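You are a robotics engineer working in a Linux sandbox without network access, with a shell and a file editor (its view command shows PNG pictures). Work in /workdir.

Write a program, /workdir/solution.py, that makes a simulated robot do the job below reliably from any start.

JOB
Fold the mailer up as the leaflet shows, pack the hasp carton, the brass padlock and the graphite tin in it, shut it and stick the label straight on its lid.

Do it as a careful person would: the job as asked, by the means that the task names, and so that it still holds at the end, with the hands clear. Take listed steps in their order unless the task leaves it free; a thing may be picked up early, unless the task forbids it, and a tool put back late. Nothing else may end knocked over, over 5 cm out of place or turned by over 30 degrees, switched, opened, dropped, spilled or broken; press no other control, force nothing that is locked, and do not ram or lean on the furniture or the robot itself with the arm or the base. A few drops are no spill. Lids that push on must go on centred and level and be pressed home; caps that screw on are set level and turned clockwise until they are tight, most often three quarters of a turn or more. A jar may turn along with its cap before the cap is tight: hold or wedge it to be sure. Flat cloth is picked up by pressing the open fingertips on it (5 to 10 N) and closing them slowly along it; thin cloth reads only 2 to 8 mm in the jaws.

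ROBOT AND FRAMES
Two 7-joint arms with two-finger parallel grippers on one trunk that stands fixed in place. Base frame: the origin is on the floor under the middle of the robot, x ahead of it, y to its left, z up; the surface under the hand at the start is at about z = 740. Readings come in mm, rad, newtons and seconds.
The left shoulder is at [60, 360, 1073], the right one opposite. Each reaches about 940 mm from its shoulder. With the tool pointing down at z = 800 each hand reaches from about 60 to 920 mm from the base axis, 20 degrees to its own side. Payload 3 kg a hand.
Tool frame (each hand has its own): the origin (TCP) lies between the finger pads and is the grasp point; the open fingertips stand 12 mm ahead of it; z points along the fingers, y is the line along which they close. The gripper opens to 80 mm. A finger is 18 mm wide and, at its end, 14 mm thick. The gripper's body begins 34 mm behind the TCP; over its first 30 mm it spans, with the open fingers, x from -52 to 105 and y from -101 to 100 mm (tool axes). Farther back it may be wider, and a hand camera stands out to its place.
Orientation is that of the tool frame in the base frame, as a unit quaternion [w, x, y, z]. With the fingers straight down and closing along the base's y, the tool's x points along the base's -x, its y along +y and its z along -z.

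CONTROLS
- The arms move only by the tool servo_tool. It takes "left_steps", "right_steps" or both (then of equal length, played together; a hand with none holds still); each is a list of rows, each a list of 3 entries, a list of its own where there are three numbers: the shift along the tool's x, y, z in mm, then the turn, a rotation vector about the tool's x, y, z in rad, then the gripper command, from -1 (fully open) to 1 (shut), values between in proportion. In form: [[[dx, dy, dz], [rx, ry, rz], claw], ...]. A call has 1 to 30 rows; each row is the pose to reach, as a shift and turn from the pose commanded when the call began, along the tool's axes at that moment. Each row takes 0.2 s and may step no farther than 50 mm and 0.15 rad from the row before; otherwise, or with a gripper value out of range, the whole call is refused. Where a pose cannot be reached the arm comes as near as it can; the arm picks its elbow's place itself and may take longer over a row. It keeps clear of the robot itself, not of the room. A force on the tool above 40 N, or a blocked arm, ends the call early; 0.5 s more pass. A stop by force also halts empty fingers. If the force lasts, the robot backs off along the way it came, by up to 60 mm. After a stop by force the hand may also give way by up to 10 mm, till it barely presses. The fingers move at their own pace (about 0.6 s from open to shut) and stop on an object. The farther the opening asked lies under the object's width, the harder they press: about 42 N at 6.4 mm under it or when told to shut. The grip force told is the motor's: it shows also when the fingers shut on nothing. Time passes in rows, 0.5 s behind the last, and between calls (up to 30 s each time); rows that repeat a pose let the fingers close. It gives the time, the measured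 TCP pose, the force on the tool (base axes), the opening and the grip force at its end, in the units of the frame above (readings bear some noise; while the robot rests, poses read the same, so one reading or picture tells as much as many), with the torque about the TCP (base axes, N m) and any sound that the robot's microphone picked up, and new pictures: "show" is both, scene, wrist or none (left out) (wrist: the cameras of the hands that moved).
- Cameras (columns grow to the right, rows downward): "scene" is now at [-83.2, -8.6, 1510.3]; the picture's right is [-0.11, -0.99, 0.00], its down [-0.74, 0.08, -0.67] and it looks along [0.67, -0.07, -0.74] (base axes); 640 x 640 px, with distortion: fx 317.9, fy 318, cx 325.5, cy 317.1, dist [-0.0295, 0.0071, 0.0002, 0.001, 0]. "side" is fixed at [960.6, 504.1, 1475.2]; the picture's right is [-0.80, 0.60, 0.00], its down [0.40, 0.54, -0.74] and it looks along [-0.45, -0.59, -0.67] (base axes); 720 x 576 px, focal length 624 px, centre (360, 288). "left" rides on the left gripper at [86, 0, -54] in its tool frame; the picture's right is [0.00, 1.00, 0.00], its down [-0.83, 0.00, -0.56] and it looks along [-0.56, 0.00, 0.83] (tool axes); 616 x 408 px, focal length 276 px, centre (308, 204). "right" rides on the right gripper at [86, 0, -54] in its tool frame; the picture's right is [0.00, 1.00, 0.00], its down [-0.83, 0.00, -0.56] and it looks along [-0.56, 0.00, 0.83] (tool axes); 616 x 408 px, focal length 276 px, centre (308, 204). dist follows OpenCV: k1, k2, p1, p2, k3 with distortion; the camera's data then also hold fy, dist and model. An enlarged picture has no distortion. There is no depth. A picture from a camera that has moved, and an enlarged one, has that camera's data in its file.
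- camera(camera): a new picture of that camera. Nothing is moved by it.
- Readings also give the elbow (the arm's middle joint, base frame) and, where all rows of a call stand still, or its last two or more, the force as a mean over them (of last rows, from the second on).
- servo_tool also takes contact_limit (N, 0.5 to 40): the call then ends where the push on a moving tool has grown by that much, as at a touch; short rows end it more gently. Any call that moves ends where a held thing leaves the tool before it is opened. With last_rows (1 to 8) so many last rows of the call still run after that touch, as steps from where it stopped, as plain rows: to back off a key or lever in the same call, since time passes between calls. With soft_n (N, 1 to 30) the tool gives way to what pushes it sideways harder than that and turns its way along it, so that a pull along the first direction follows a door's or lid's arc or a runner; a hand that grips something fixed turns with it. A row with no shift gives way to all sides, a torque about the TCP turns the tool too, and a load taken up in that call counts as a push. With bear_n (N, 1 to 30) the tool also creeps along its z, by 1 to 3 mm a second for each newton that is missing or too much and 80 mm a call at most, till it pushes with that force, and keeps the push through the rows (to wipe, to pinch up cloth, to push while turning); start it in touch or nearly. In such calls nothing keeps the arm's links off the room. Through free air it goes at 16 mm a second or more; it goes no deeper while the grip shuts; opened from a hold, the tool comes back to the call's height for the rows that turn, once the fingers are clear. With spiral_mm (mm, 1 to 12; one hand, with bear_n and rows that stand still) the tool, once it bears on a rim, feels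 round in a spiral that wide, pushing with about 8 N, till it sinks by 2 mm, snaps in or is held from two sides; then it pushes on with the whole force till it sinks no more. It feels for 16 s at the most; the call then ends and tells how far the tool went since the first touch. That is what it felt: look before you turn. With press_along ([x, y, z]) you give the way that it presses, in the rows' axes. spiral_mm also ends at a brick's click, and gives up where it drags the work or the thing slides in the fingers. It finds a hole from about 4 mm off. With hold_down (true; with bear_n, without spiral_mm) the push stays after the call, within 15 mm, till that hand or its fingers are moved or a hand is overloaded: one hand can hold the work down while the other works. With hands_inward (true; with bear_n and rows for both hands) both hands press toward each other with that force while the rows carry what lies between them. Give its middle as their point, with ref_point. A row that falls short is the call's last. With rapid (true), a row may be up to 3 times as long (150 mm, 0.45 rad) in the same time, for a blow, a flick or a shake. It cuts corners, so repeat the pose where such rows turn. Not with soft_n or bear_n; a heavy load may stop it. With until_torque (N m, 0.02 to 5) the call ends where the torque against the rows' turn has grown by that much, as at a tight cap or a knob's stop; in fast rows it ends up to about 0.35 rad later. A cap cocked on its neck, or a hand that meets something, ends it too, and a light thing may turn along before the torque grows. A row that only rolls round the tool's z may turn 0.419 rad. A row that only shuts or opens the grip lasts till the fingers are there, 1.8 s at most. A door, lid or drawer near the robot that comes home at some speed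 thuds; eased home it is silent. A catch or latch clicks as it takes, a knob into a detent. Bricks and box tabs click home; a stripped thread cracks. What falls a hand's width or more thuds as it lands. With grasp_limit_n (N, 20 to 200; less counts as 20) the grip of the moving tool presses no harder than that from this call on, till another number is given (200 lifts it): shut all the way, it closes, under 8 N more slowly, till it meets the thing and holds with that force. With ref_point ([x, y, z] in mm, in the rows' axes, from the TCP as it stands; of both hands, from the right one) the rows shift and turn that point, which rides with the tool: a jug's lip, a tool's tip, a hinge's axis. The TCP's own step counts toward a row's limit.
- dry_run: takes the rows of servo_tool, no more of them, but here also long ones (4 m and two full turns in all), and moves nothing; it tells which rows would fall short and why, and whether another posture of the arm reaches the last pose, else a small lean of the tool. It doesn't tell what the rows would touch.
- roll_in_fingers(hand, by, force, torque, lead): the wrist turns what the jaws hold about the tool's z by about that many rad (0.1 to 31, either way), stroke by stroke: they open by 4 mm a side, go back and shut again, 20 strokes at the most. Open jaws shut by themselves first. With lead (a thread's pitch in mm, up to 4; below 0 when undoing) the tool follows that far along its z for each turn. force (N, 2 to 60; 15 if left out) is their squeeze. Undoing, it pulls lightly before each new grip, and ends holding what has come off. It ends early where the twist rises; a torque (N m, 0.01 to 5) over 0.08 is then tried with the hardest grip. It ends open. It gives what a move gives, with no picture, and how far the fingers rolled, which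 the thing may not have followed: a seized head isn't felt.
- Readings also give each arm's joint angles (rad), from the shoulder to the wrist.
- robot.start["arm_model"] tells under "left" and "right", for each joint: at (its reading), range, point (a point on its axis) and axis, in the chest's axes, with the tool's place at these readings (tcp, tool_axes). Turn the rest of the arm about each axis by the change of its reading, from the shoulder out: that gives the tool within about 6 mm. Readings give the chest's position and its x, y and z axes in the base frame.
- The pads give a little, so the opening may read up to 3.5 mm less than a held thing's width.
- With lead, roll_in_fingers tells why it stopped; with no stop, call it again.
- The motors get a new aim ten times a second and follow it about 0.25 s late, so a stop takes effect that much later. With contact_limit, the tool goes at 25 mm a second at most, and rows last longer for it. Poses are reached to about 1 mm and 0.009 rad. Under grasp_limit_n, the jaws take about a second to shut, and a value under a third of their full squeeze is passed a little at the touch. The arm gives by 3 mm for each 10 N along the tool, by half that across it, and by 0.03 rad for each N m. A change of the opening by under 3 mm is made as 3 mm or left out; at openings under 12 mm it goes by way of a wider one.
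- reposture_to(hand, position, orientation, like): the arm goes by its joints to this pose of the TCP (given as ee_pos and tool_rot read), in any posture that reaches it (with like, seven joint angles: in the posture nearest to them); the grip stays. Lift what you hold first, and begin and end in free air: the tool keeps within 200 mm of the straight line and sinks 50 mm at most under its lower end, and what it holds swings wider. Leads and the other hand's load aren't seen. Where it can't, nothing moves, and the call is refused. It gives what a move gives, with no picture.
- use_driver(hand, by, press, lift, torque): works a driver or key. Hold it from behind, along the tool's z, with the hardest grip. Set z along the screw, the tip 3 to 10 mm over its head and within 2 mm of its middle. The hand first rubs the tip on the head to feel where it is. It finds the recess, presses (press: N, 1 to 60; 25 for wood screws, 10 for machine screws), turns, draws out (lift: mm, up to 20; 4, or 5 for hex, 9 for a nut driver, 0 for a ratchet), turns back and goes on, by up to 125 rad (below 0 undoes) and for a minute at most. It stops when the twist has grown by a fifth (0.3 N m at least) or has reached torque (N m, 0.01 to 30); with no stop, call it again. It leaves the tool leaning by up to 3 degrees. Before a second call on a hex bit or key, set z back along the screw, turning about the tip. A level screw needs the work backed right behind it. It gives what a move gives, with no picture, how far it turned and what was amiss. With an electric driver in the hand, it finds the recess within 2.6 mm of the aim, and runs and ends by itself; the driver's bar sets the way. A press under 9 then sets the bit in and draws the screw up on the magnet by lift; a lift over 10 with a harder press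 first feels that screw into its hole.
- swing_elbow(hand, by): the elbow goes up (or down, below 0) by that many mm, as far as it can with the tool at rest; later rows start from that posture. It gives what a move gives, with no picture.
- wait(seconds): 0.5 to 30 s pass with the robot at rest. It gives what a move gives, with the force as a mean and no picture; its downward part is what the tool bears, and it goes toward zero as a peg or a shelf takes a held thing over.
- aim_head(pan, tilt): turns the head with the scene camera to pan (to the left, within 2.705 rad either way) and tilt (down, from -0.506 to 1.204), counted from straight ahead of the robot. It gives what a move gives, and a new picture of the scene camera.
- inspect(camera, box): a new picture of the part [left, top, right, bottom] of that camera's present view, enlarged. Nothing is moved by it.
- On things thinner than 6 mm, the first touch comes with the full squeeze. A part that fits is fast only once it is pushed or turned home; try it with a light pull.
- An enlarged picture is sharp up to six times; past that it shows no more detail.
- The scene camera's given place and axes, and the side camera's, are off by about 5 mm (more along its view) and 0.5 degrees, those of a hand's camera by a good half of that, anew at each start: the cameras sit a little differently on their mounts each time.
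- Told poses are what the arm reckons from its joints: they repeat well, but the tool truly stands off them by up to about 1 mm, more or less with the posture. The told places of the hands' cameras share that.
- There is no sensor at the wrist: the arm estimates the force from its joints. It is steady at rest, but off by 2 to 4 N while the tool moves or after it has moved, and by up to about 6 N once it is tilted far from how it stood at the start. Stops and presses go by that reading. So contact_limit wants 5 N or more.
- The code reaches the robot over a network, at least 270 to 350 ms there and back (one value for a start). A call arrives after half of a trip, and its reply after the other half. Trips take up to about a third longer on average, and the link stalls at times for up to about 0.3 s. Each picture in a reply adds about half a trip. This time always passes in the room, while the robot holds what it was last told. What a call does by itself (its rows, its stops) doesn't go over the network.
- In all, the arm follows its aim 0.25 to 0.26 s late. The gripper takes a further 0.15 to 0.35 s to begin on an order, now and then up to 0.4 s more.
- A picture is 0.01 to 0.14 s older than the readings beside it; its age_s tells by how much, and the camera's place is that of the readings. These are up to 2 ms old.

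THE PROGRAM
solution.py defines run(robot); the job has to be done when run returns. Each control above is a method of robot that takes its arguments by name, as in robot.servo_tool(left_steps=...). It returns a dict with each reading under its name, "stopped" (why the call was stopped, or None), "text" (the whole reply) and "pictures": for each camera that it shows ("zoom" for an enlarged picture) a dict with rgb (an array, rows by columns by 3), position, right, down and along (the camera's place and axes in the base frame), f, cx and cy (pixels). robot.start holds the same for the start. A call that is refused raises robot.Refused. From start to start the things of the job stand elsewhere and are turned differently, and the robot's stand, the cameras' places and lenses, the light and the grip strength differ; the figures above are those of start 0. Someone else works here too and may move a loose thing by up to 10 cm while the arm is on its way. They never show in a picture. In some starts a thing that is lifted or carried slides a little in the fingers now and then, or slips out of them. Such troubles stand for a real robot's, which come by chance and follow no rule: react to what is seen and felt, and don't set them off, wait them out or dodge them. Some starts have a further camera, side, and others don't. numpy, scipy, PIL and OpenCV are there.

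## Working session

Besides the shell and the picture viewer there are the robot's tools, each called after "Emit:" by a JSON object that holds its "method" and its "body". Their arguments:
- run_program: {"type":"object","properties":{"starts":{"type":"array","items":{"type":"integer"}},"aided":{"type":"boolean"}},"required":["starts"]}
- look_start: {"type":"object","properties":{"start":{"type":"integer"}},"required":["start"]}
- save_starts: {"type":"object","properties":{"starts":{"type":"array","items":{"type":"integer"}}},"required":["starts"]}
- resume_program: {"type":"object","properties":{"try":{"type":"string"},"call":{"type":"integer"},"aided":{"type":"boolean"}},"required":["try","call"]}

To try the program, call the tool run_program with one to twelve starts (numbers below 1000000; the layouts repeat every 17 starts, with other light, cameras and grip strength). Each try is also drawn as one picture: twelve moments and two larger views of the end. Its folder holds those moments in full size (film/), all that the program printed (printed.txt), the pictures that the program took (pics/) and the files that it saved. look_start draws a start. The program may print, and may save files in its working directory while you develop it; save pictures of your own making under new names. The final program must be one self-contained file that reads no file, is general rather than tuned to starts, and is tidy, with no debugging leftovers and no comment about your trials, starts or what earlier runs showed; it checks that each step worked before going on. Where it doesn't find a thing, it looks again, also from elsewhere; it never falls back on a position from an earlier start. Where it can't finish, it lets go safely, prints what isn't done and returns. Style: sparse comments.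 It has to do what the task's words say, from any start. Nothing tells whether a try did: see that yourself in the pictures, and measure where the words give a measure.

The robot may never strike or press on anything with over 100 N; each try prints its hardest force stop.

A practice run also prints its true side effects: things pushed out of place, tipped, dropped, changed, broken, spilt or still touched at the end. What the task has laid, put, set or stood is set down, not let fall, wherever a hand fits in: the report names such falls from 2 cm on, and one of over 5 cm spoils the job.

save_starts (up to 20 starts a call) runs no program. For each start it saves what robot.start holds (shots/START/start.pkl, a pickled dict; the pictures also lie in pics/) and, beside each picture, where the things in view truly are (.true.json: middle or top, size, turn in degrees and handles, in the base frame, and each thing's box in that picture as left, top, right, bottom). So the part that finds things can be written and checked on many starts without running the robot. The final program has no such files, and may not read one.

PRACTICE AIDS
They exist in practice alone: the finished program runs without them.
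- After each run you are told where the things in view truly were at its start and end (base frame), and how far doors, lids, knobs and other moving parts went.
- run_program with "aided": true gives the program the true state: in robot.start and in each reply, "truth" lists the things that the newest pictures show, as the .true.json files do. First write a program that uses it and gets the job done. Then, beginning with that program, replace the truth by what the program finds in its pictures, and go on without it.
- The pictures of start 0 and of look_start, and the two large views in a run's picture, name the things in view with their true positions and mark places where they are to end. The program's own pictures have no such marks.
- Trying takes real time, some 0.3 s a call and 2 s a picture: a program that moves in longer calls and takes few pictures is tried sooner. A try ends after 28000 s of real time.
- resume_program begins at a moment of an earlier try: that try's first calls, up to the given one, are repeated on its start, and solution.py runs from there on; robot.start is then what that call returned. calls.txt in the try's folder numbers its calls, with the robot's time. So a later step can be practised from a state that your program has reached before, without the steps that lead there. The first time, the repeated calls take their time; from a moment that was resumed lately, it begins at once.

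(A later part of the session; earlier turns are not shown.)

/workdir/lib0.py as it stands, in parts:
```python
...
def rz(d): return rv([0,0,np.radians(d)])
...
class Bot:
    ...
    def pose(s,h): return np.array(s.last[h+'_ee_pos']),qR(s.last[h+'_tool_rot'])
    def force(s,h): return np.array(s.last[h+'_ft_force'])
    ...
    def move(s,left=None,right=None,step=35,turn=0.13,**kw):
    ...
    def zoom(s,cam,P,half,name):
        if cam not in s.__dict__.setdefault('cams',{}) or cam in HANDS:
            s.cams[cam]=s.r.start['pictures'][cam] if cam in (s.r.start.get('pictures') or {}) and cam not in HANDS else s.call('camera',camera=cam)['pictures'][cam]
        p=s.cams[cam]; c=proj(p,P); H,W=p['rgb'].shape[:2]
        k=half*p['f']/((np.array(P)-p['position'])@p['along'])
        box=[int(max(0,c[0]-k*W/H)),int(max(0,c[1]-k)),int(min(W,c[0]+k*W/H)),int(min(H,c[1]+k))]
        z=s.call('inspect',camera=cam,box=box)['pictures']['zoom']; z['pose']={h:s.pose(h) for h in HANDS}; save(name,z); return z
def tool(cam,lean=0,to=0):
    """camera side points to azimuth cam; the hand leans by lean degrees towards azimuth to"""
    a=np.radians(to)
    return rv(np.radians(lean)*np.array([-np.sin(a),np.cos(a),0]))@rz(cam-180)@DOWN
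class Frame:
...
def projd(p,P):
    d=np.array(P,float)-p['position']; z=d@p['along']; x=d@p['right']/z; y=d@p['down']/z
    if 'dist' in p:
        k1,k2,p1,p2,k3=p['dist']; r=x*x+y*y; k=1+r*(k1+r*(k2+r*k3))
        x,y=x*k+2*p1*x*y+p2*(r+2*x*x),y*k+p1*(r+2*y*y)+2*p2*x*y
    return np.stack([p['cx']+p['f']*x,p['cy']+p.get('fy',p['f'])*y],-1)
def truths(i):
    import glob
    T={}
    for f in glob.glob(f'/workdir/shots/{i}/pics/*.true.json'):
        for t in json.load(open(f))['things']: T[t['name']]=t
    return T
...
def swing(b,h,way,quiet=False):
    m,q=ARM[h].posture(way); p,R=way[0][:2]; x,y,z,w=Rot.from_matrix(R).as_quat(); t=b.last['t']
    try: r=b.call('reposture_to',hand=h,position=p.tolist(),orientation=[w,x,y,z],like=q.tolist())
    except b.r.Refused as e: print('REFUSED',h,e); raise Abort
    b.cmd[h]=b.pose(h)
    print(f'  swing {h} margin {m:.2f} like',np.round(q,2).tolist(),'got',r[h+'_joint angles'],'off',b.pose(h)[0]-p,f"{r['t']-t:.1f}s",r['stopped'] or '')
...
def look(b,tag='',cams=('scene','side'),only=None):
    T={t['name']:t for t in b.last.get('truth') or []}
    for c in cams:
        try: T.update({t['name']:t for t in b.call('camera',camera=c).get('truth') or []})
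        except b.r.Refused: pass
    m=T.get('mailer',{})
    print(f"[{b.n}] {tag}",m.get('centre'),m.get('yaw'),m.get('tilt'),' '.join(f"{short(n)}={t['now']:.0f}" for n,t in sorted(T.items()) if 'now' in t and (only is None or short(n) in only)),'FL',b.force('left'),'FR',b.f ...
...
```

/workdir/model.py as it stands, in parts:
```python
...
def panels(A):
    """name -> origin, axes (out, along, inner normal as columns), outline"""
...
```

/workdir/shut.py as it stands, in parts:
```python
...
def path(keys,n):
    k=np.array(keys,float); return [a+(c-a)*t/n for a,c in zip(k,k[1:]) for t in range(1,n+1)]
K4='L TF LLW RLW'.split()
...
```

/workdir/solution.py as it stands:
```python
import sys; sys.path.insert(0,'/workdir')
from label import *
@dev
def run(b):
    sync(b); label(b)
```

```bash
cd /workdir && cat >> label.py <<'E'
def side(G,x,y,z,g,beta=35): return G.at([x,y,z],tool(180,90-beta,-90),g=g)
def poke(F,u,v,z): return F.at([u,v,z],tool(90,35,90),(-6,0,11.7),0)
def rep(b,n,G,P=None):
    b.k=getattr(b,'k',0)+1; n=f'p{b.k}_{n}'; b.zoom('right',b.pose('right')[0]+b.pose('right')[1]@[0,0,35],50,n)
    print(n,G.inv(b.T['label']['centre']),b.T['label']['yaw'],b.T['label']['tilt'],'F',G.R.T@b.force('right'),G.R.T@b.force('left'),b.last['right_gripper_width'])
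def label(b):
    look(b,'label',('scene',),''); F=Frame([498,-84],0); t=b.T['label']; G=Frame(t['centre'],t['yaw']+90); V=-20; X=-17.5; L=Frame(F.p([0,V,0]),0)
    way=[side(G,X,-80,130,30),side(G,X,-22,83,30),side(G,X,-22,150,0),side(L,X,-26,150,0),side(L,X,-26,73,0)]
    swing(b,'right',way); swing(b,'left',[poke(F,0,120,180),poke(F,0,0,60)])
    b.move(right=[side(G,X,-60,80,32),side(G,X,-22,80,32)]); rep(b,'open',G)
    b.move(right=[side(G,X,-22,z,g) for z,g in((80,22),(80,22),(81,14),(81,14),(82,7),(82,7),(82,0),(82,0))],grasp_limit_n=30); rep(b,'held',G)
    for y,z in((-22,86),(-21,92),(-19,100),(-16,108),(-13,116),(-13,130)):
        b.move(right=[side(G,X,y,z,0)],step=3); rep(b,f'z{z}',G)
        if np.linalg.norm(b.force('right'))>9: return
    b.move(right=way[2:4]+[side(L,X,-13,110,0)]); rep(b,'over',L); b.zoom('scene',F.p([0,V,60]),70,'s0')
    for y,z in((-13,98),(-18,88),(-21,80),(-22,73)): b.move(right=[side(L,X,y,z,0)],step=3); rep(b,f'lay{z}',L)
    b.zoom('scene',F.p([0,V,60]),70,'s1')
    for u in(14,-14,0):
        b.move(left=[poke(L,u,26,70),poke(L,u,26,63)]); b.move(left=[poke(L,u,26,50)],step=3,contact_limit=6); print(L.inv(b.pose('left')[0]+b.pose('left')[1]@[-6,0,11.7])); rep(b,'poked',L)
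        if u: b.move(left=[poke(L,u,26,70)])
    b.move(right=[side(L,X,-19,77,10)]*3); rep(b,'open',L)
    for i,(y,z) in enumerate(((-23,77),(-28,77),(-34,77),(-42,77),(-55,80))): b.move(right=[side(L,X,y,z,10)],step=3); rep(b,f'out{i}',L)
    b.move(right=[side(L,X,-200,190,10)]); b.move(left=[poke(L,0,26,80),poke(F,0,160,160)]); b.zoom('scene',F.p([0,V,60]),70,'s2')
    on=lambda u,z,g:L.at([u,0,z],tool(180),g=g)
    b.move(left=[on(0,100,0)])
    for g in(0,37):
      for u in(0,16,-16):
        b.move(left=[on(u,72,g),on(u,66,g),on(u,62,g),on(u,59,g)]+[on(u,56.5,g)]*3); print(L.inv(b.pose('left')[0]),b.force('left')); b.move(left=[on(u,72,g)])
    b.move(left=[F.at([-27,200,200],tool(180))]); b.zoom('scene',F.p([0,V,60]),70,'s3'); b.zoom('side',F.p([0,V,60]),70,'s4'); print(b.T['label'])
    look(b,'end',('scene',),K4)
E
```

```text
(no output)
```

Emit:
{"method": "resume_program", "body": {"try": "054_start16", "call": 242, "aided": true}}

```text
start 16: the program ran to its end; ended at 591 s after 97 calls; force stops 0; side effects: none; picture: runs/061_start16/film.png
truly, at the start (base frame, mm): mailer middle [541.0, -78.0, 741.0], turned -81.0 degrees; hasp carton middle [680.0, 253.0, 757.0], turned -69.0 degrees; mailer inside top [545.0, -78.0, 743.0], turned -81.0 degrees; brass padlock middle [613.0, 232.0, 757.0], turned 12.0 degrees; graphite tin middle [749.0, 275.0, 757.0], turned -72.0 degrees; label middle [675.0, -374.0, 816.0], turned -122.0 degrees; mailer right back ear middle [641.0, -179.0, 741.0], turned to 0.0 degrees (shut 90.0, open 0.0); mailer right lid wing middle [725.0, -155.0, 741.0], turned to 0.0 degrees (shut 90.0, open 0.0); mailer right wall top middle [564.0, -231.0, 741.0], turned to 0.0 degrees (shut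 90.0, open 0.0); mailer right outer wall middle [559.0, -199.0, 741.0], turned to -0.0 degrees (shut 90.0, open 0.0); mailer right inner wall middle [569.0, -263.0, 741.0], turned to 0.0 degrees (shut 90.0, open 0.0); mailer back wall middle [625.0, -65.0, 741.0], turned to -0.0 degrees (shut 90.0, open 0.0); label feeder middle [725.0, -405.0, 777.0], turned -122.0 degrees; order board middle [680.0, 253.0, 744.0], turned -72.0 degrees; mailer lid middle [708.0, -53.0, 741.0], turned to -0.0 degrees (shut 90.0, open 0.0); mailer right front ear middle [475.0, -204.0, 741.0], turned to -0.0 degrees (shut 90.0, open 0.0)
truly, at the end (base frame, mm): label middle [498.0, -103.0, 799.0], turned -90.0 degrees; mailer left wall top middle [500.0, 4.0, 800.0], turned to 86.1 degrees (shut 90.0, open 0.0); mailer right wall top middle [501.0, -177.0, 800.0], turned to 88.8 degrees (shut 90.0, open 0.0); mailer left outer wall middle [499.0, 7.0, 771.0], turned to 89.5 degrees (shut 90.0, open 0.0); mailer right outer wall middle [501.0, -180.0, 771.0], turned to 89.5 degrees (shut 90.0, open 0.0); mailer left lid wing middle [500.0, -4.0, 776.0], turned to 89.6 degrees (shut 90.0, open 0.0); mailer left inner wall middle [500.0, 0.0, 771.0], turned to 93.2 degrees (shut 90.0, open 0.0); mailer right lid wing middle [502.0, -169.0, 776.0], turned to 88.9 degrees (shut 90.0, open 0.0); mailer right inner wall middle [501.0, -173.0, 771.0], turned to 90.5 degrees (shut 90.0, open 0.0); mailer lid middle [501.0, -86.0, 797.0], turned to 91.5 degrees (shut 90.0, open 0.0); mailer front wall middle [443.0, -87.0, 770.0], turned to 89.5 degrees (shut 90.0, open 0.0); mailer tuck flap middle [446.0, -87.0, 769.0], turned to 88.0 degrees (shut 90.0, open 0.0); mailer back wall middle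 [556.0, -86.0, 771.0], turned to 90.9 degrees (shut 90.0, open 0.0); label feeder middle [725.0, -404.0, 777.0], turned -122.0 degrees; order board middle [680.0, 253.0, 744.0], turned -72.0 degrees
truly, parts that move: mailer right back ear turns from 90 (shut) to 0 (open) degrees: 0 at the start, 0 to 0 on the way, 0 at the end; mailer right lid wing turns from 90 (shut) to 0 (open) degrees: 0 at the start, 0 to 88.9 on the way, 88.9 at the end; mailer right wall top turns from 90 (shut) to 0 (open) degrees: 0 at the start, 0 to 88.8 on the way, 88.8 at the end; mailer right outer wall turns from 90 (shut) to 0 (open) degrees: -0 at the start, -0 to 89.5 on the way, 89.5 at the end; mailer right inner wall turns from 90 (shut) to 0 (open) degrees: 0 at the start, 0 to 90.5 on the way, 90.5 at the end; mailer back wall turns from 90 (shut) to 0 (open) degrees: -0 at the start, -0 to 91 on the way, 90.9 at the end; mailer lid turns from 90 (shut) to 0 (open) degrees: -0 at the start, -0 to 91.5 on the way, 91.5 at the end; mailer right front ear turns from 90 (shut) to 0 (open) degrees: -0 at the start, -0 to 89.5 on the way, 89.5 at the end
```

```bash
cd /workdir && ./lg | tail -40; ./mont 6 300 'p*.png' 's*.png'
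```

```text
[1] label None None None FL [-0.6 0.3 -0.1] FR [-0.1 -0.4 -0.4] w 60.1 49.8
 swing right margin 0.51 like [-1.44, 0.81, 1.14, 2.29, 0.62, 0.43, -0.5] got [-1.438, 0.798, 1.131, 2.292, 0.634, 0.429, -0.508] off [-0.2 -0.4 -0.5] 5.3s 
 swing left margin 0.65 like [-0.95, 1.03, 1.37, 2.39, -0.97, 0.48, -0.51] got [-0.955, 1.033, 1.372, 2.384, -0.972, 0.489, -0.52] off [ 0.1 0.1 -0.2] 4.3s 
p1_open [ 0. 0. 75.] -122 0 F [-1.3 0.6 1.1] [ 0.3 -0.7 -0.7] 31.7
p2_held [ 0.1 3.6 83. ] -122 0 F [-0.1 1. -0.9] [ 0.5 -0.8 -0.8] 0.7
p3_z86 [-0.7 3.1 85. ] -122 11 F [-0.7 1.1 -0.4] [ 0.7 -1.5 -0.5] 0.7
p4_z92 [-0.7 3.1 88. ] -123 24 F [ 0.1 0.6 -0.9] [ 0.9 -1.4 -0.5] 0.7
p5_z100 [-1. 5.3 91. ] -123 41 F [-0.9 0.9 -1. ] [ 0.8 -1.5 -0.6] 0.7
p6_z108 [-0.8 8.9 95. ] -123 31 F [-0.5 0.5 -1.1] [ 0.8 -1.5 -0.6] 0.7
p7_z116 [-0.8 8.9 99. ] -123 39 F [-0.3 0.4 -0.8] [ 0.8 -1.5 -0.6] 0.7
p8_z130 [ -1.4 9.8 113. ] -123 39 F [-0. 1.2 -1.4] [ 0.8 -1.5 -0.5] 0.7
p9_over [-1. 9. 93.] -90 39 F [ 0. 2. -0.5] [ 1. -0.8 1.1] 0.7
p10_lay98 [-1. 10. 83.] -90 36 F [-0.7 -0.4 -0.5] [ 1. -0.4 0.9] 0.7
p11_lay88 [-1. 8. 78.] -90 26 F [0.6 1. 0. ] [ 1. -0.3 0.8] 0.7
p12_lay80 [-1. 6. 74.] -90 19 F [1.1 1.7 0.1] [ 1.1 -0.4 0.8] 0.7
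p13_lay73 [-1. 6. 70.] -90 8 F [-0.1 0.5 0.2] [ 0.9 -0.4 0.8] 0.7
 stopped: stopped in row 3 (left hand): the force on the tool changed by as much as was asked; the commanded pose now li
[14.7 25.4 69.3]
p14_poked [-1. 5. 70.] -91 17 F [0.7 0.8 0. ] [1.4 0.4 0.7] 0.7
 stopped: stopped in row 2 (left hand): the force on the tool changed by as much as was asked; the commanded pose now li
[-13.9 26.2 68. ]
p15_poked [-1. 5. 70.] -91 17 F [0.5 0.4 1.8] [2.3 0.1 2. ] 0.7
 stopped: stopped in row 2 (left hand): the force on the tool changed by as much as was asked; the commanded pose now li
[ 0.3 26.3 68.7]
p16_poked [-1. 5. 70.] -91 17 F [0.2 0.6 1. ] [-0.4 0.4 1.7] 0.7
p17_open [-1. 5. 70.] -91 21 F [-0.5 -0.4 -0.1] [ 2. -1.4 3.4] 8.9
p18_out0 [-1. 5. 69.] -91 19 F [0.2 0. 0.6] [ 2. -1.2 3.3] 8.9
p19_out1 [-1. 4. 68.] -91 16 F [ 0.7 0.9 -0.6] [ 1.9 -1.1 3.4] 8.9
p20_out2 [-1. 2. 59.] -90 2 F [ 0.5 -1.6 -0.5] [ 1.9 -1.2 3.5] 8.9
p21_out3 [-1. 2. 59.] -90 2 F [ 0. 0. -0.7] [ 1.9 -1.2 3.5] 8.9
p22_out4 [-1. 2. 59.] -90 2 F [ 0.7 0. -0.5] [ 2.5 -1.5 3.2] 8.9
[-0.2 0.1 72. ] [-2.4 4.1 8.9]
[16.7 0. 72.5] [-1.6 4. 11. ]
[-15.4 0. 71.2] [-0.3 3. 10. ]
[-0.1 0. 72.1] [-1.4 2. 8.6]
[16.8 0. 72.5] [-2.7 4.3 10.4]
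[-16.2 -0.6 71.5] [-1.2 1.3 8.8]
{'name': 'label', 'centre': [498, -103, 799], 'size': [76, 50, 0], 'yaw': -90, 'tilt': 2, 'foot_top_z': [798, 800]}
[97] end [500, -86, 741] -90 0 LLW=90 L=92 RLW=89 TF=88 FL [1. 1.1 0.1] FR [ 0.4 1.4 -0.4] w 37 8.9
total calls: 339 590.8 s camera
```

View /workdir/tmp/a.png

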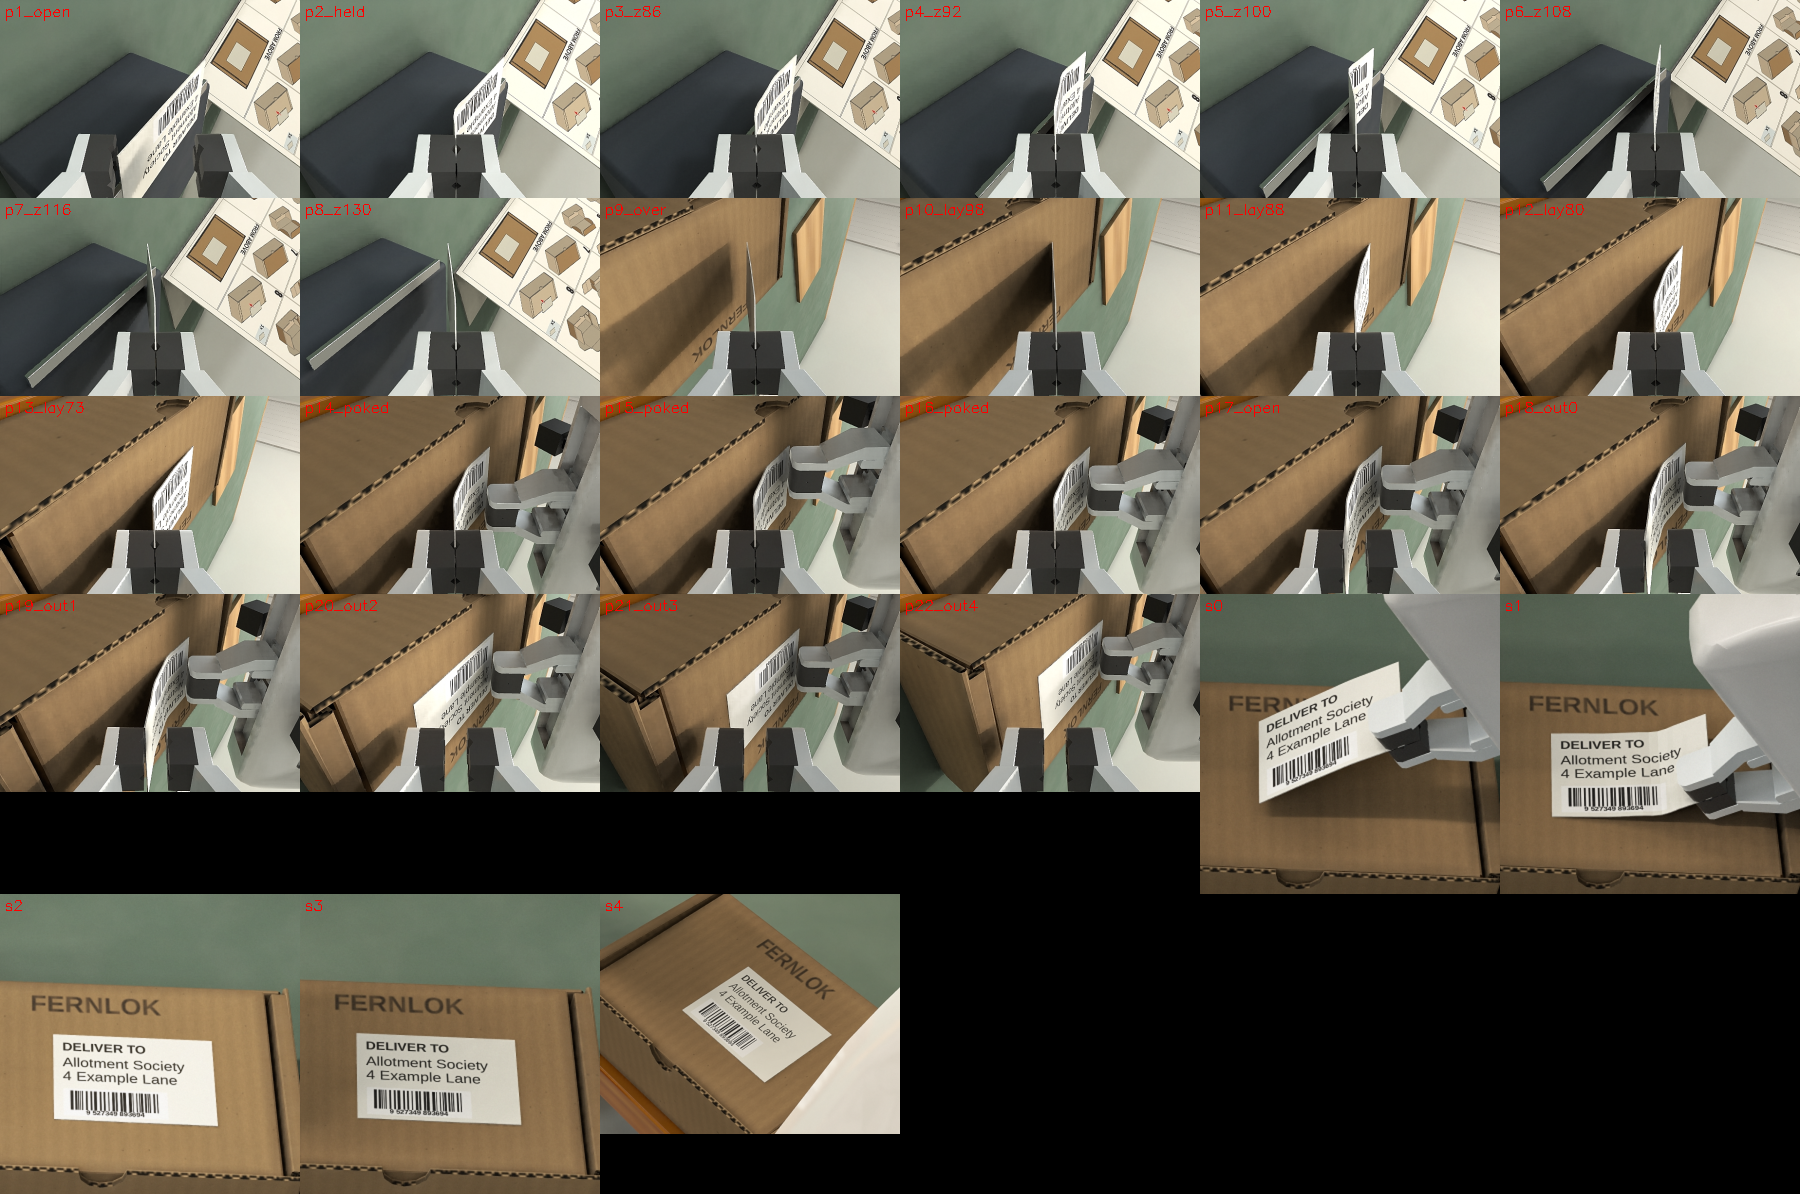

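```bash
cd /workdir
cat > tmp/lay.py <<'E'
import sys; sys.path.insert(0,'/workdir')
from lib0 import *
import model
EDGE=[347,391,332,343,389,332,401,382,336,341,445,390,285,382,341,339,419]
ims=[]
for i in range(17):
    T=truths(i); m=T['mailer']; im=np.full((380,470,3),255,np.uint8); y0=m['centre'][1]; x0=EDGE[i]
    px=lambda P:np.int32(np.c_[235-(P[:,1]-y0)*.45,330-(P[:,0]-x0)*.45])
    cv2.line(im,(0,330),(470,330),(0,120,255))
    for F,c in((Frame(m['centre'],m['yaw']+90),(200,200,200)),(Frame([x0+78,y0],0),(40,80,140))):
        for n,(o,M,poly) in model.panels({}).items(): cv2.polylines(im,[px((o+poly@M[:,:2].T)@F.R.T+F.c)],True,c)
    for n,t in T.items():
        if n.startswith('mailer') and 'leaf' not in n or 'size' not in t: continue
        a,b=np.array(t['size'][:2])/2; P=np.array([(a,b,0),(a,-b,0),(-a,-b,0),(-a,b,0)])@rz(t['yaw']).T+t['centre']; cv2.polylines(im,[px(P)],True,(0,0,200))
    cv2.putText(im,f'{i} edge {x0} y {y0:.0f}',(5,370),0,.6,(0,0,0)); ims.append(im)
ims.append(ims[0]*0)
cv2.imwrite('tmp/a.png',cv2.resize(np.vstack([np.hstack(ims[k:k+6]) for k in(0,6,12)]),None,fx=.7,fy=.7,interpolation=cv2.INTER_AREA))
for n,t in truths(3).items():
    if not n.startswith('mailer') or 'leaf' in n: print({k:v for k,v in t.items() if k!='box'})
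E
python3 tmp/lay.py
```

```text
{'name': 'hasp carton', 'centre': [578.0, 211.0, 757.0], 'size': [85.0, 36.0, 16.0], 'yaw': -99.0, 'tilt': 0, 'foot_top_z': [749.0, 765.0]}
{'name': 'brass padlock', 'centre': [510.0, 227.0, 757.0], 'size': [40.0, 62.0, 16.0], 'yaw': -18.0, 'tilt': 0, 'foot_top_z': [749.0, 765.0]}
{'name': 'graphite tin', 'centre': [648.0, 196.0, 757.0], 'size': [44.0, 44.0, 16.0], 'yaw': -102.0, 'tilt': 0, 'foot_top_z': [749.0, 765.0]}
{'name': 'label', 'centre': [571.0, -422.0, 816.0], 'size': [76.0, 50.0, 0.0], 'yaw': -58.0, 'tilt': 0, 'foot_top_z': [815.0, 816.0]}
{'name': 'order board', 'centre': [578.0, 211.0, 744.0], 'size': [120.0, 230.0, 9.0], 'yaw': -102.0, 'tilt': 0, 'foot_top_z': [740.0, 749.0]}
{'name': 'label feeder', 'centre': [620.0, -391.0, 777.0], 'size': [120.0, 118.0, 75.0], 'yaw': -58.0, 'tilt': 0, 'foot_top_z': [740.0, 815.0]}
```

View /workdir/tmp/a.png

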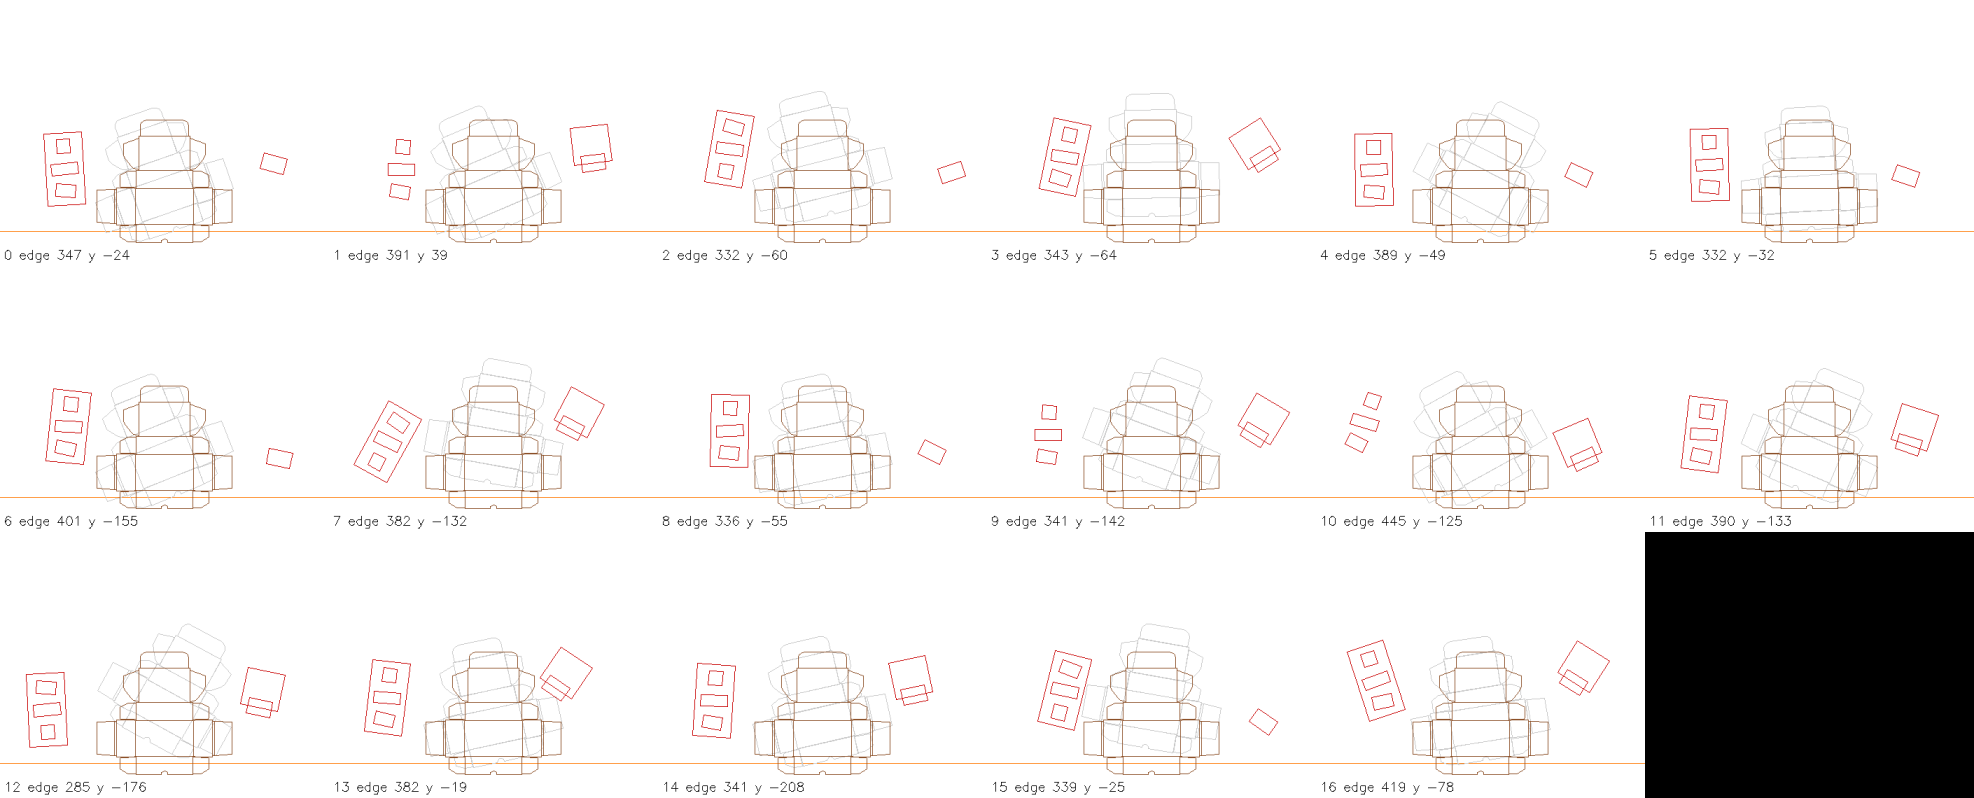

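```bash
cd /workdir && ls runs/049_start16/pics | head -8; ls runs/049_start16/pics | wc -l; ls shots/3 shots/3/pics; python3 - <<'E'
import pickle,numpy as np
S=pickle.load(open('/workdir/shots/3/start.pkl','rb'))
print([k for k in S])
for c,p in S['pictures'].items(): print(c,{k:(v if k!='rgb' else v.shape) for k,v in p.items()})
z=pickle.load(open('/workdir/runs/061_start16/s2.pkl','rb')); print({k:(v if k not in('rgb','pose') else '') for k,v in z.items()},z['rgb'].shape)
for i in range(17):
    S=pickle.load(open(f'/workdir/shots/{i}/start.pkl','rb')); P=S['pictures']
    print(i,np.round(S['head pan, tilt'],2).tolist(),P['scene']['rgb'].shape,round(P['scene']['f']),np.round(P['scene']['position']).tolist(),P['left']['rgb'].shape,round(P['left']['f']),'dist' in P['left'],S['left_ee_pos'],S['right_ee_pos'],'side' in P)
E
```

```text
145_scene.json
145_scene.png
146_side.json
146_side.png
157_side.json
157_side.png
161_side.json
161_side.png
50
shots/3:
pics
start.pkl

shots/3/pics:
000_left.json
000_left.png
000_left.true.json
000_right.json
000_right.png
000_right.true.json
000_scene.json
000_scene.png
000_scene.true.json
000_side.json
000_side.png
000_side.true.json
['stopped', 'text', 't', 'left_ee_pos', 'left_tool_rot', 'left_ft_force', 'left_wrist_torque', 'left_gripper_width', 'left_grip_force', 'left_joint angles', 'left_elbow', 'right_ee_pos', 'right_tool_rot', 'right_ft_force', 'right_wrist_torque', 'right_gripper_width', 'right_grip_force', 'right_joint angles', 'right_elbow', 'chest position', 'chest axes', 'head pan, tilt', 'pictures', 'arm_model']
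scene {'position': array([ -80. ,  -10.8, 1515.9]), 'right': array([-0.127 , -0.9919,  0.    ]), 'down': array([-0.6899,  0.0883, -0.7185]), 'along': array([ 0.7127, -0.0912, -0.6956]), 'f': 340.0, 'cx': 325.5, 'cy': 317.1, 'fy': 340.1, 'dist': array([-0.0295,  0.0071,  0.0002,  0.001 ,  0.    ]), 'model': 'radial', 'age_s': 0.029, 'rgb': (640, 640, 3)}
right {'position': array([ 546.8, -218.4, 1120.9]), 'right': array([1.e-03, 1.e+00, 1.e-04]), 'down': array([ 0.827 , -0.0009,  0.5623]), 'along': array([ 5.623e-01, -4.000e-04, -8.270e-01]), 'f': 276.1, 'cx': 308.0, 'cy': 204.0, 'age_s': 0.021, 'rgb': (408, 616, 3)}
left {'position': array([ 563.8,  257.2, 1061. ]), 'right': array([-0.    ,  1.    , -0.0013]), 'down': array([8.271e-01, 7.000e-04, 5.621e-01]), 'along': array([ 0.5621, -0.0011, -0.8271]), 'f': 276.1, 'cx': 308.0, 'cy': 204.0, 'age_s': 0.045, 'rgb': (408, 616, 3)}
side {'position': array([ 300.3,  910.7, 1551.9]), 'right': array([-0.9778, -0.2097,  0.    ]), 'down': array([-0.13  ,  0.6061, -0.7847]), 'along': array([ 0.1646, -0.7673, -0.6198]), 'f': 791.3, 'cx': 360.0, 'cy': 288.0, 'age_s': 0.094, 'rgb': (576, 720, 3)}
{'position': array([ -85.8,    4.3, 1505.9]), 'right': array([ 5.680e-02, -9.984e-01, -1.000e-04]), 'down': array([-0.7766, -0.0441, -0.6284]), 'along': array([ 0.6274,  0.0358, -0.7779]), 'f': 4144.0, 'cx': -320.1, 'cy': 351.9, 'age_s': 0.031, 'rgb': '', 'pose': ''} (640, 640, 3)
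0 [-0.11, 0.84] (640, 640, 3) 318 [-83.0, -9.0, 1510.0] (408, 616, 3) 276 False [489.9, 325.9, 1023.0] [607.8, -132.4, 1010.6] True
1 [0.05, 0.82] (640, 640, 3) 308 [-82.0, 4.0, 1512.0] (408, 616, 3) 276 False [472.5, 396.1, 1085.1] [479.9, -74.2, 996.1] True
2 [-0.2, 0.87] (640, 640, 3) 278 [-86.0, -16.0, 1507.0] (408, 616, 3) 276 False [503.8, 199.4, 983.9] [503.3, -209.4, 1032.6] True
3 [-0.13, 0.77] (640, 640, 3) 340 [-80.0, -11.0, 1516.0] (408, 616, 3) 276 False [650.3, 257.4, 1006.8] [633.1, -218.5, 1066.9] True
4 [-0.0, 0.86] (640, 640, 3) 264 [-81.0, -0.0, 1505.0] (408, 616, 3) 276 False [518.9, 342.5, 1009.2] [500.2, -113.7, 1066.9] True
5 [-0.0, 0.98] (640, 640, 3) 325 [-91.0, -0.0, 1499.0] (408, 616, 3) 276 False [435.7, 274.2, 1032.2] [547.4, -127.4, 997.6] True
6 [-0.22, 0.9] (640, 640, 3) 343 [-88.0, -17.0, 1506.0] (408, 616, 3) 276 False [478.8, 80.1, 1003.2] [433.1, -315.5, 1019.4] True
7 [-0.15, 0.86] (640, 640, 3) 268 [-85.0, -12.0, 1509.0] (408, 616, 3) 276 False [623.6, 255.5, 1034.9] [533.6, -261.3, 1032.3] True
8 [-0.09, 1.05] (640, 640, 3) 336 [-96.0, -6.0, 1494.0] (408, 616, 3) 276 False [446.9, 263.5, 1024.7] [558.1, -179.9, 1009.2] True
9 [-0.24, 0.94] (640, 640, 3) 313 [-91.0, -18.0, 1502.0] (408, 616, 3) 276 False [520.0, 219.5, 1078.7] [544.8, -318.9, 994.9] True
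10 [-0.08, 0.99] (640, 640, 3) 318 [-92.0, -6.0, 1498.0] (408, 616, 3) 276 False [498.5, 203.8, 1063.8] [611.7, -303.2, 1004.4] True
11 [-0.09, 0.79] (640, 640, 3) 317 [-81.0, -7.0, 1514.0] (408, 616, 3) 276 False [648.8, 177.1, 1013.5] [486.4, -283.5, 1011.2] True
12 [-0.23, 0.91] (640, 640, 3) 278 [-89.0, -18.0, 1505.0] (408, 616, 3) 276 False [562.4, 118.7, 1045.0] [550.5, -369.7, 1050.7] True
13 [0.1, 0.96] (640, 640, 3) 272 [-90.0, 8.0, 1501.0] (408, 616, 3) 276 False [477.9, 285.4, 1038.3] [554.5, -175.9, 991.8] True
14 [-0.29, 0.87] (640, 640, 3) 259 [-88.0, -23.0, 1508.0] (408, 616, 3) 276 False [477.8, 84.1, 1033.5] [541.9, -305.6, 1010.4] True
15 [-0.1, 0.78] (640, 640, 3) 267 [-81.0, -9.0, 1515.0] (408, 616, 3) 276 False [447.1, 273.2, 1022.1] [519.2, -161.9, 1067.2] True
16 [0.06, 0.89] (640, 640, 3) 275 [-86.0, 4.0, 1506.0] (408, 616, 3) 276 False [599.5, 347.7, 1069.8] [652.2, -210.0, 1050.6] True
```

Emit:
{"method": "save_starts", "body": {"starts": [100,101,102,103,104,105,106,107,108,109,110,111,112,113,114,115,116]}}

```text
shots/100: start.pkl, pics/000_scene.true.json, pics/000_right.true.json, pics/000_left.true.json, pics/000_side.true.json
shots/101: start.pkl, pics/000_scene.true.json, pics/000_right.true.json, pics/000_left.true.json, pics/000_side.true.json
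shots/102: start.pkl, pics/000_scene.true.json, pics/000_right.true.json, pics/000_left.true.json, pics/000_side.true.json
shots/103: start.pkl, pics/000_scene.true.json, pics/000_right.true.json, pics/000_left.true.json, pics/000_side.true.json
shots/104: start.pkl, pics/000_scene.true.json, pics/000_right.true.json, pics/000_left.true.json, pics/000_side.true.json
shots/105: start.pkl, pics/000_scene.true.json, pics/000_right.true.json, pics/000_left.true.json, pics/000_side.true.json
shots/106: start.pkl, pics/000_scene.true.json, pics/000_right.true.json, pics/000_left.true.json, pics/000_side.true.json
shots/107: start.pkl, pics/000_scene.true.json, pics/000_right.true.json, pics/000_left.true.json, pics/000_side.true.json
shots/108: start.pkl, pics/000_scene.true.json, pics/000_right.true.json, pics/000_left.true.json, pics/000_side.true.json
shots/109: start.pkl, pics/000_scene.true.json, pics/000_right.true.json, pics/000_left.true.json, pics/000_side.true.json
shots/110: start.pkl, pics/000_scene.true.json, pics/000_right.true.json, pics/000_left.true.json, pics/000_side.true.json
shots/111: start.pkl, pics/000_scene.true.json, pics/000_right.true.json, pics/000_left.true.json, pics/000_side.true.json
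shots/112: start.pkl, pics/000_scene.true.json, pics/000_right.true.json, pics/000_left.true.json, pics/000_side.true.json
shots/113: start.pkl, pics/000_scene.true.json, pics/000_right.true.json, pics/000_left.true.json, pics/000_side.true.json
shots/114: start.pkl, pics/000_scene.true.json, pics/000_right.true.json, pics/000_left.true.json, pics/000_side.true.json
shots/115: start.pkl, pics/000_scene.true.json, pics/000_right.true.json, pics/000_left.true.json, pics/000_side.true.json
shots/116: start.pkl, pics/000_scene.true.json, pics/000_right.true.json, pics/000_left.true.json, pics/000_side.true.json
```

```bash
cd /workdir && python3 - <<'E'
import sys; sys.path.insert(0,'/workdir')
from lib0 import *
ims=[]
for i in list(range(17))+list(range(100,117)):
    S=pickle.load(open(f'shots/{i}/start.pkl','rb')); p=S['pictures']['scene']; T=truths(i); m=T['mailer']
    c=np.int32(projd(p,np.array(m['centre'])+[40,0,0])); ims.append(cv2.resize(p['rgb'][c[1]-90:c[1]+60,c[0]-160:c[0]+160,::-1],(320,150)))
    cv2.putText(ims[-1],str(i),(3,14),0,.5,(0,0,255))
    if i>=100: print(i,i%17,m['centre'],m['yaw'],truths(i%17)['mailer']['centre'],round(p['f']))
ims+= [ims[0]*0]*2
cv2.imwrite('tmp/a.png',np.vstack([np.hstack(ims[k:k+6]) for k in range(0,36,6)]))
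E
```

```text
100 15 [500.0, -25.0, 741.0] -100.0 [500.0, -25.0, 741.0] 340
101 16 [541.0, -78.0, 741.0] -81.0 [541.0, -78.0, 741.0] 330
102 0 [459.0, -24.0, 741.0] -71.0 [459.0, -24.0, 741.0] 342
103 1 [511.0, 39.0, 741.0] -67.0 [511.0, 39.0, 741.0] 272
104 2 [496.0, -60.0, 741.0] -76.0 [496.0, -60.0, 741.0] 283
105 3 [504.0, -64.0, 741.0] -89.0 [504.0, -64.0, 741.0] 304
106 4 [526.0, -49.0, 741.0] -117.0 [526.0, -49.0, 741.0] 321
107 5 [451.0, -33.0, 741.0] -87.0 [451.0, -32.0, 741.0] 302
108 6 [514.0, -155.0, 741.0] -68.0 [514.0, -155.0, 741.0] 278
109 7 [540.0, -132.0, 741.0] -100.0 [540.0, -132.0, 741.0] 317
110 8 [445.0, -55.0, 741.0] -78.0 [445.0, -55.0, 741.0] 265
111 9 [503.0, -142.0, 741.0] -110.0 [503.0, -142.0, 741.0] 273
112 10 [574.0, -125.0, 741.0] -61.0 [574.0, -125.0, 741.0] 272
113 11 [522.0, -133.0, 741.0] -113.0 [522.0, -133.0, 741.0] 306
114 12 [456.0, -176.0, 741.0] -119.0 [456.0, -176.0, 741.0] 256
115 13 [498.0, -19.0, 741.0] -78.0 [498.0, -19.0, 741.0] 340
116 14 [462.0, -208.0, 741.0] -77.0 [462.0, -208.0, 741.0] 285
```

View /workdir/tmp/a.png

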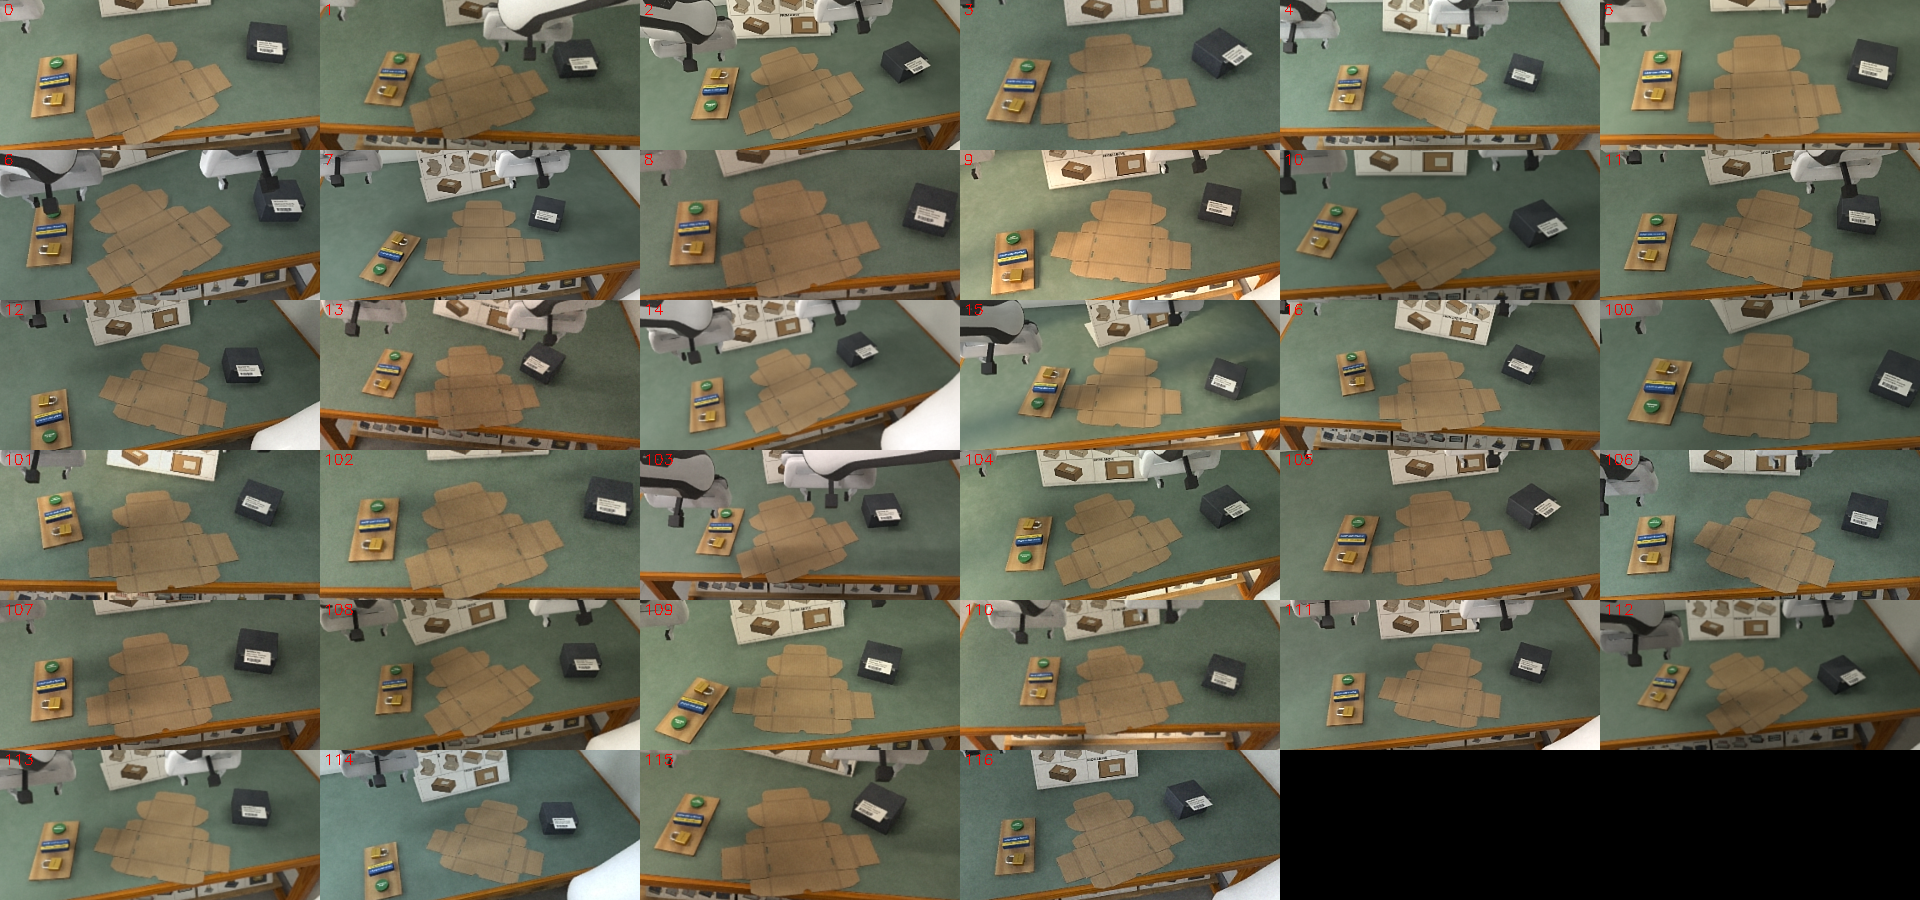

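```bash
cd /workdir && python3 - <<'E'
import sys; sys.path.insert(0,'/workdir')
from lib0 import *
EDGE=[347,391,332,343,389,332,401,382,336,341,445,390,285,382,341,339,419]
def col(p,P):
    q=np.int32(projd(p,P)); H,W=p['rgb'].shape[:2]; k=(q[:,0]>0)&(q[:,0]<W)&(q[:,1]>0)&(q[:,1]<H)
    if k.sum()<2: return '        -       '
    c=np.median(p['rgb'][q[k,1],q[k,0]],0)+1.; return f'{c[1]:3.0f} {np.log(c[0]/c[1]):5.2f} {np.log(c[2]/c[1]):5.2f} '
print('    table            card             rim              board            feeder  | white')
for i in list(range(17))+list(range(100,117)):
    S=pickle.load(open(f'shots/{i}/start.pkl','rb')); T=truths(i); m=T['mailer']; F=Frame(m['centre'],m['yaw']+90); p=S['pictures']['scene']
    g=np.random.RandomState(0).uniform(-1,1,(60,3))*[1,1,0]
    card=np.array([F.p(x) for x in g*[50,130,0]]); tab=np.array([F.p(x) for x in g*[40,20,0]+[230,150,0]]+[F.p(x) for x in g*[40,20,0]+[230,-150,0]]+[F.p(x) for x in g*[10,10,0]+[0,-250,0]])
    rim=np.array([(EDGE[i%17]-2,y,730) for y in range(-400,400,10)]); c=T['hasp carton']; bd=np.array([np.array(c['centre'])+rz(c['yaw'])@(x+[0,s*32,-8]) for x in g*[45,2,0] for s in(1,-1)])
    fd=np.array([np.array(T['label']['centre'])+rz(T['label']['yaw']+90)@(x+[70,0,0]) for x in g*[20,30,0]])
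    im=p['rgb'].reshape(-1,3)+1.; w=np.median(im[im.min(1)>np.percentile(im.min(1),85)],0)
    if i<17 or i%3==0: print(f'{i:3d}',col(p,tab),col(p,card),col(p,rim),col(p,bd),col(p,fd),f'| {w[1]:3.0f} {np.log(w[0]/w[1]):5.2f} {np.log(w[2]/w[1]):5.2f}')
E
./mont 6 320 'shots/1[0-7]/pics/000_left.png' 'shots/[0-9]/pics/000_left.png' 'shots/1[3-5]/pics/000_right.png' 'shots/[0-3]/pics/000_right.png'
```

```text
    table            card             rim              board            feeder  | white
  0 121 -0.14 -0.16  124  0.19 -0.34   80  0.52 -1.00  146  0.10 -0.20   64 -0.05  0.02  | 252  0.01 -0.03
  1  90 -0.10 -0.20   96  0.19 -0.38   62  0.52 -1.35  100  0.13 -0.19   54 -0.05 -0.04  | 208  0.01 -0.09
  2 107 -0.13 -0.20  116  0.19 -0.35   63  0.58 -1.50  123  0.21 -0.43   55 -0.06 -0.02  | 236  0.01 -0.06
  3 105 -0.14 -0.15  126  0.18 -0.32   64  0.54 -1.33  114  0.21 -0.23   61 -0.06  0.03  | 226  0.00 -0.02
  4 122 -0.15 -0.18  134  0.16 -0.32   71  0.50 -1.17  116  0.15 -0.09   69 -0.08  0.03  | 253 -0.02 -0.03
  5 114 -0.11 -0.19  120  0.21 -0.38   76  0.51 -1.24  139  0.22 -0.39   61 -0.05 -0.05  | 244  0.02 -0.08
  6  97 -0.16 -0.13  116  0.17 -0.28   72  0.51 -1.33  124  0.20 -0.53   56 -0.07  0.06  | 218  0.00  0.00
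  7 103 -0.16 -0.12  124  0.17 -0.28   71  0.53 -1.32  116  0.20 -0.32   60 -0.05  0.07  | 234  0.00 -0.01
  8  99 -0.07 -0.16  106  0.25 -0.36   65  0.59 -1.26  102  0.27 -0.27   52  0.02  0.00  | 210  0.06 -0.04
  9 112 -0.07 -0.21  151  0.26 -0.40  104  0.64 -1.70  138  0.27 -0.25   55  0.03 -0.06  | 240  0.04 -0.07
 10  89 -0.17 -0.17   90  0.16 -0.34   54  0.53 -1.60  114  0.01 -0.09   49 -0.09  0.02  | 193 -0.02 -0.05
 11  94 -0.13 -0.18  115  0.18 -0.35   62  0.55 -1.29  106  0.21 -0.24   57 -0.05  0.00  | 213  0.01 -0.05
 12  90 -0.14 -0.14  116  0.18 -0.30   57  0.53 -1.21  114  0.20 -0.47   53 -0.06  0.06  | 216  0.01 -0.02
 13  98 -0.05 -0.20  100  0.28 -0.37   61  0.62 -1.55  120  0.25 -0.30   59  0.03 -0.02  | 215  0.08 -0.08
 14 115 -0.12 -0.15  126  0.19 -0.31   68  0.54 -1.28  110  0.24 -0.09   56 -0.05  0.02  | 237  0.02 -0.02
 15 135 -0.09 -0.21  134  0.20 -0.39   90  0.58 -1.61  116  0.23 -0.43   62 -0.03  0.00  | 218 -0.03 -0.03
 16 110 -0.13 -0.17  118  0.20 -0.33   68  0.52 -1.27   68  0.22 -0.48   54 -0.05 -0.01  | 224  0.01 -0.03
102 107 -0.12 -0.17  126  0.20 -0.34  101  0.48 -1.21  123  0.20 -0.24   58 -0.04  0.00  | 230  0.02 -0.05
105  98 -0.11 -0.18  120  0.22 -0.34   92  0.54 -1.26   99  0.23 -0.20   54 -0.02  0.00  | 234  0.04 -0.05
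108  91 -0.10 -0.22  113  0.21 -0.38   84  0.50 -1.34  102  0.08 -0.19   51 -0.02 -0.04  | 225  0.02 -0.07
111 101 -0.12 -0.16  124  0.20 -0.32   65  0.48 -0.84  130  0.09 -0.22   51 -0.02  0.01  | 241  0.04 -0.05
114 103 -0.20 -0.07  126  0.12 -0.23  103  0.41 -1.04  111  0.17 -0.27   64 -0.13  0.09  | 245 -0.05  0.02
```

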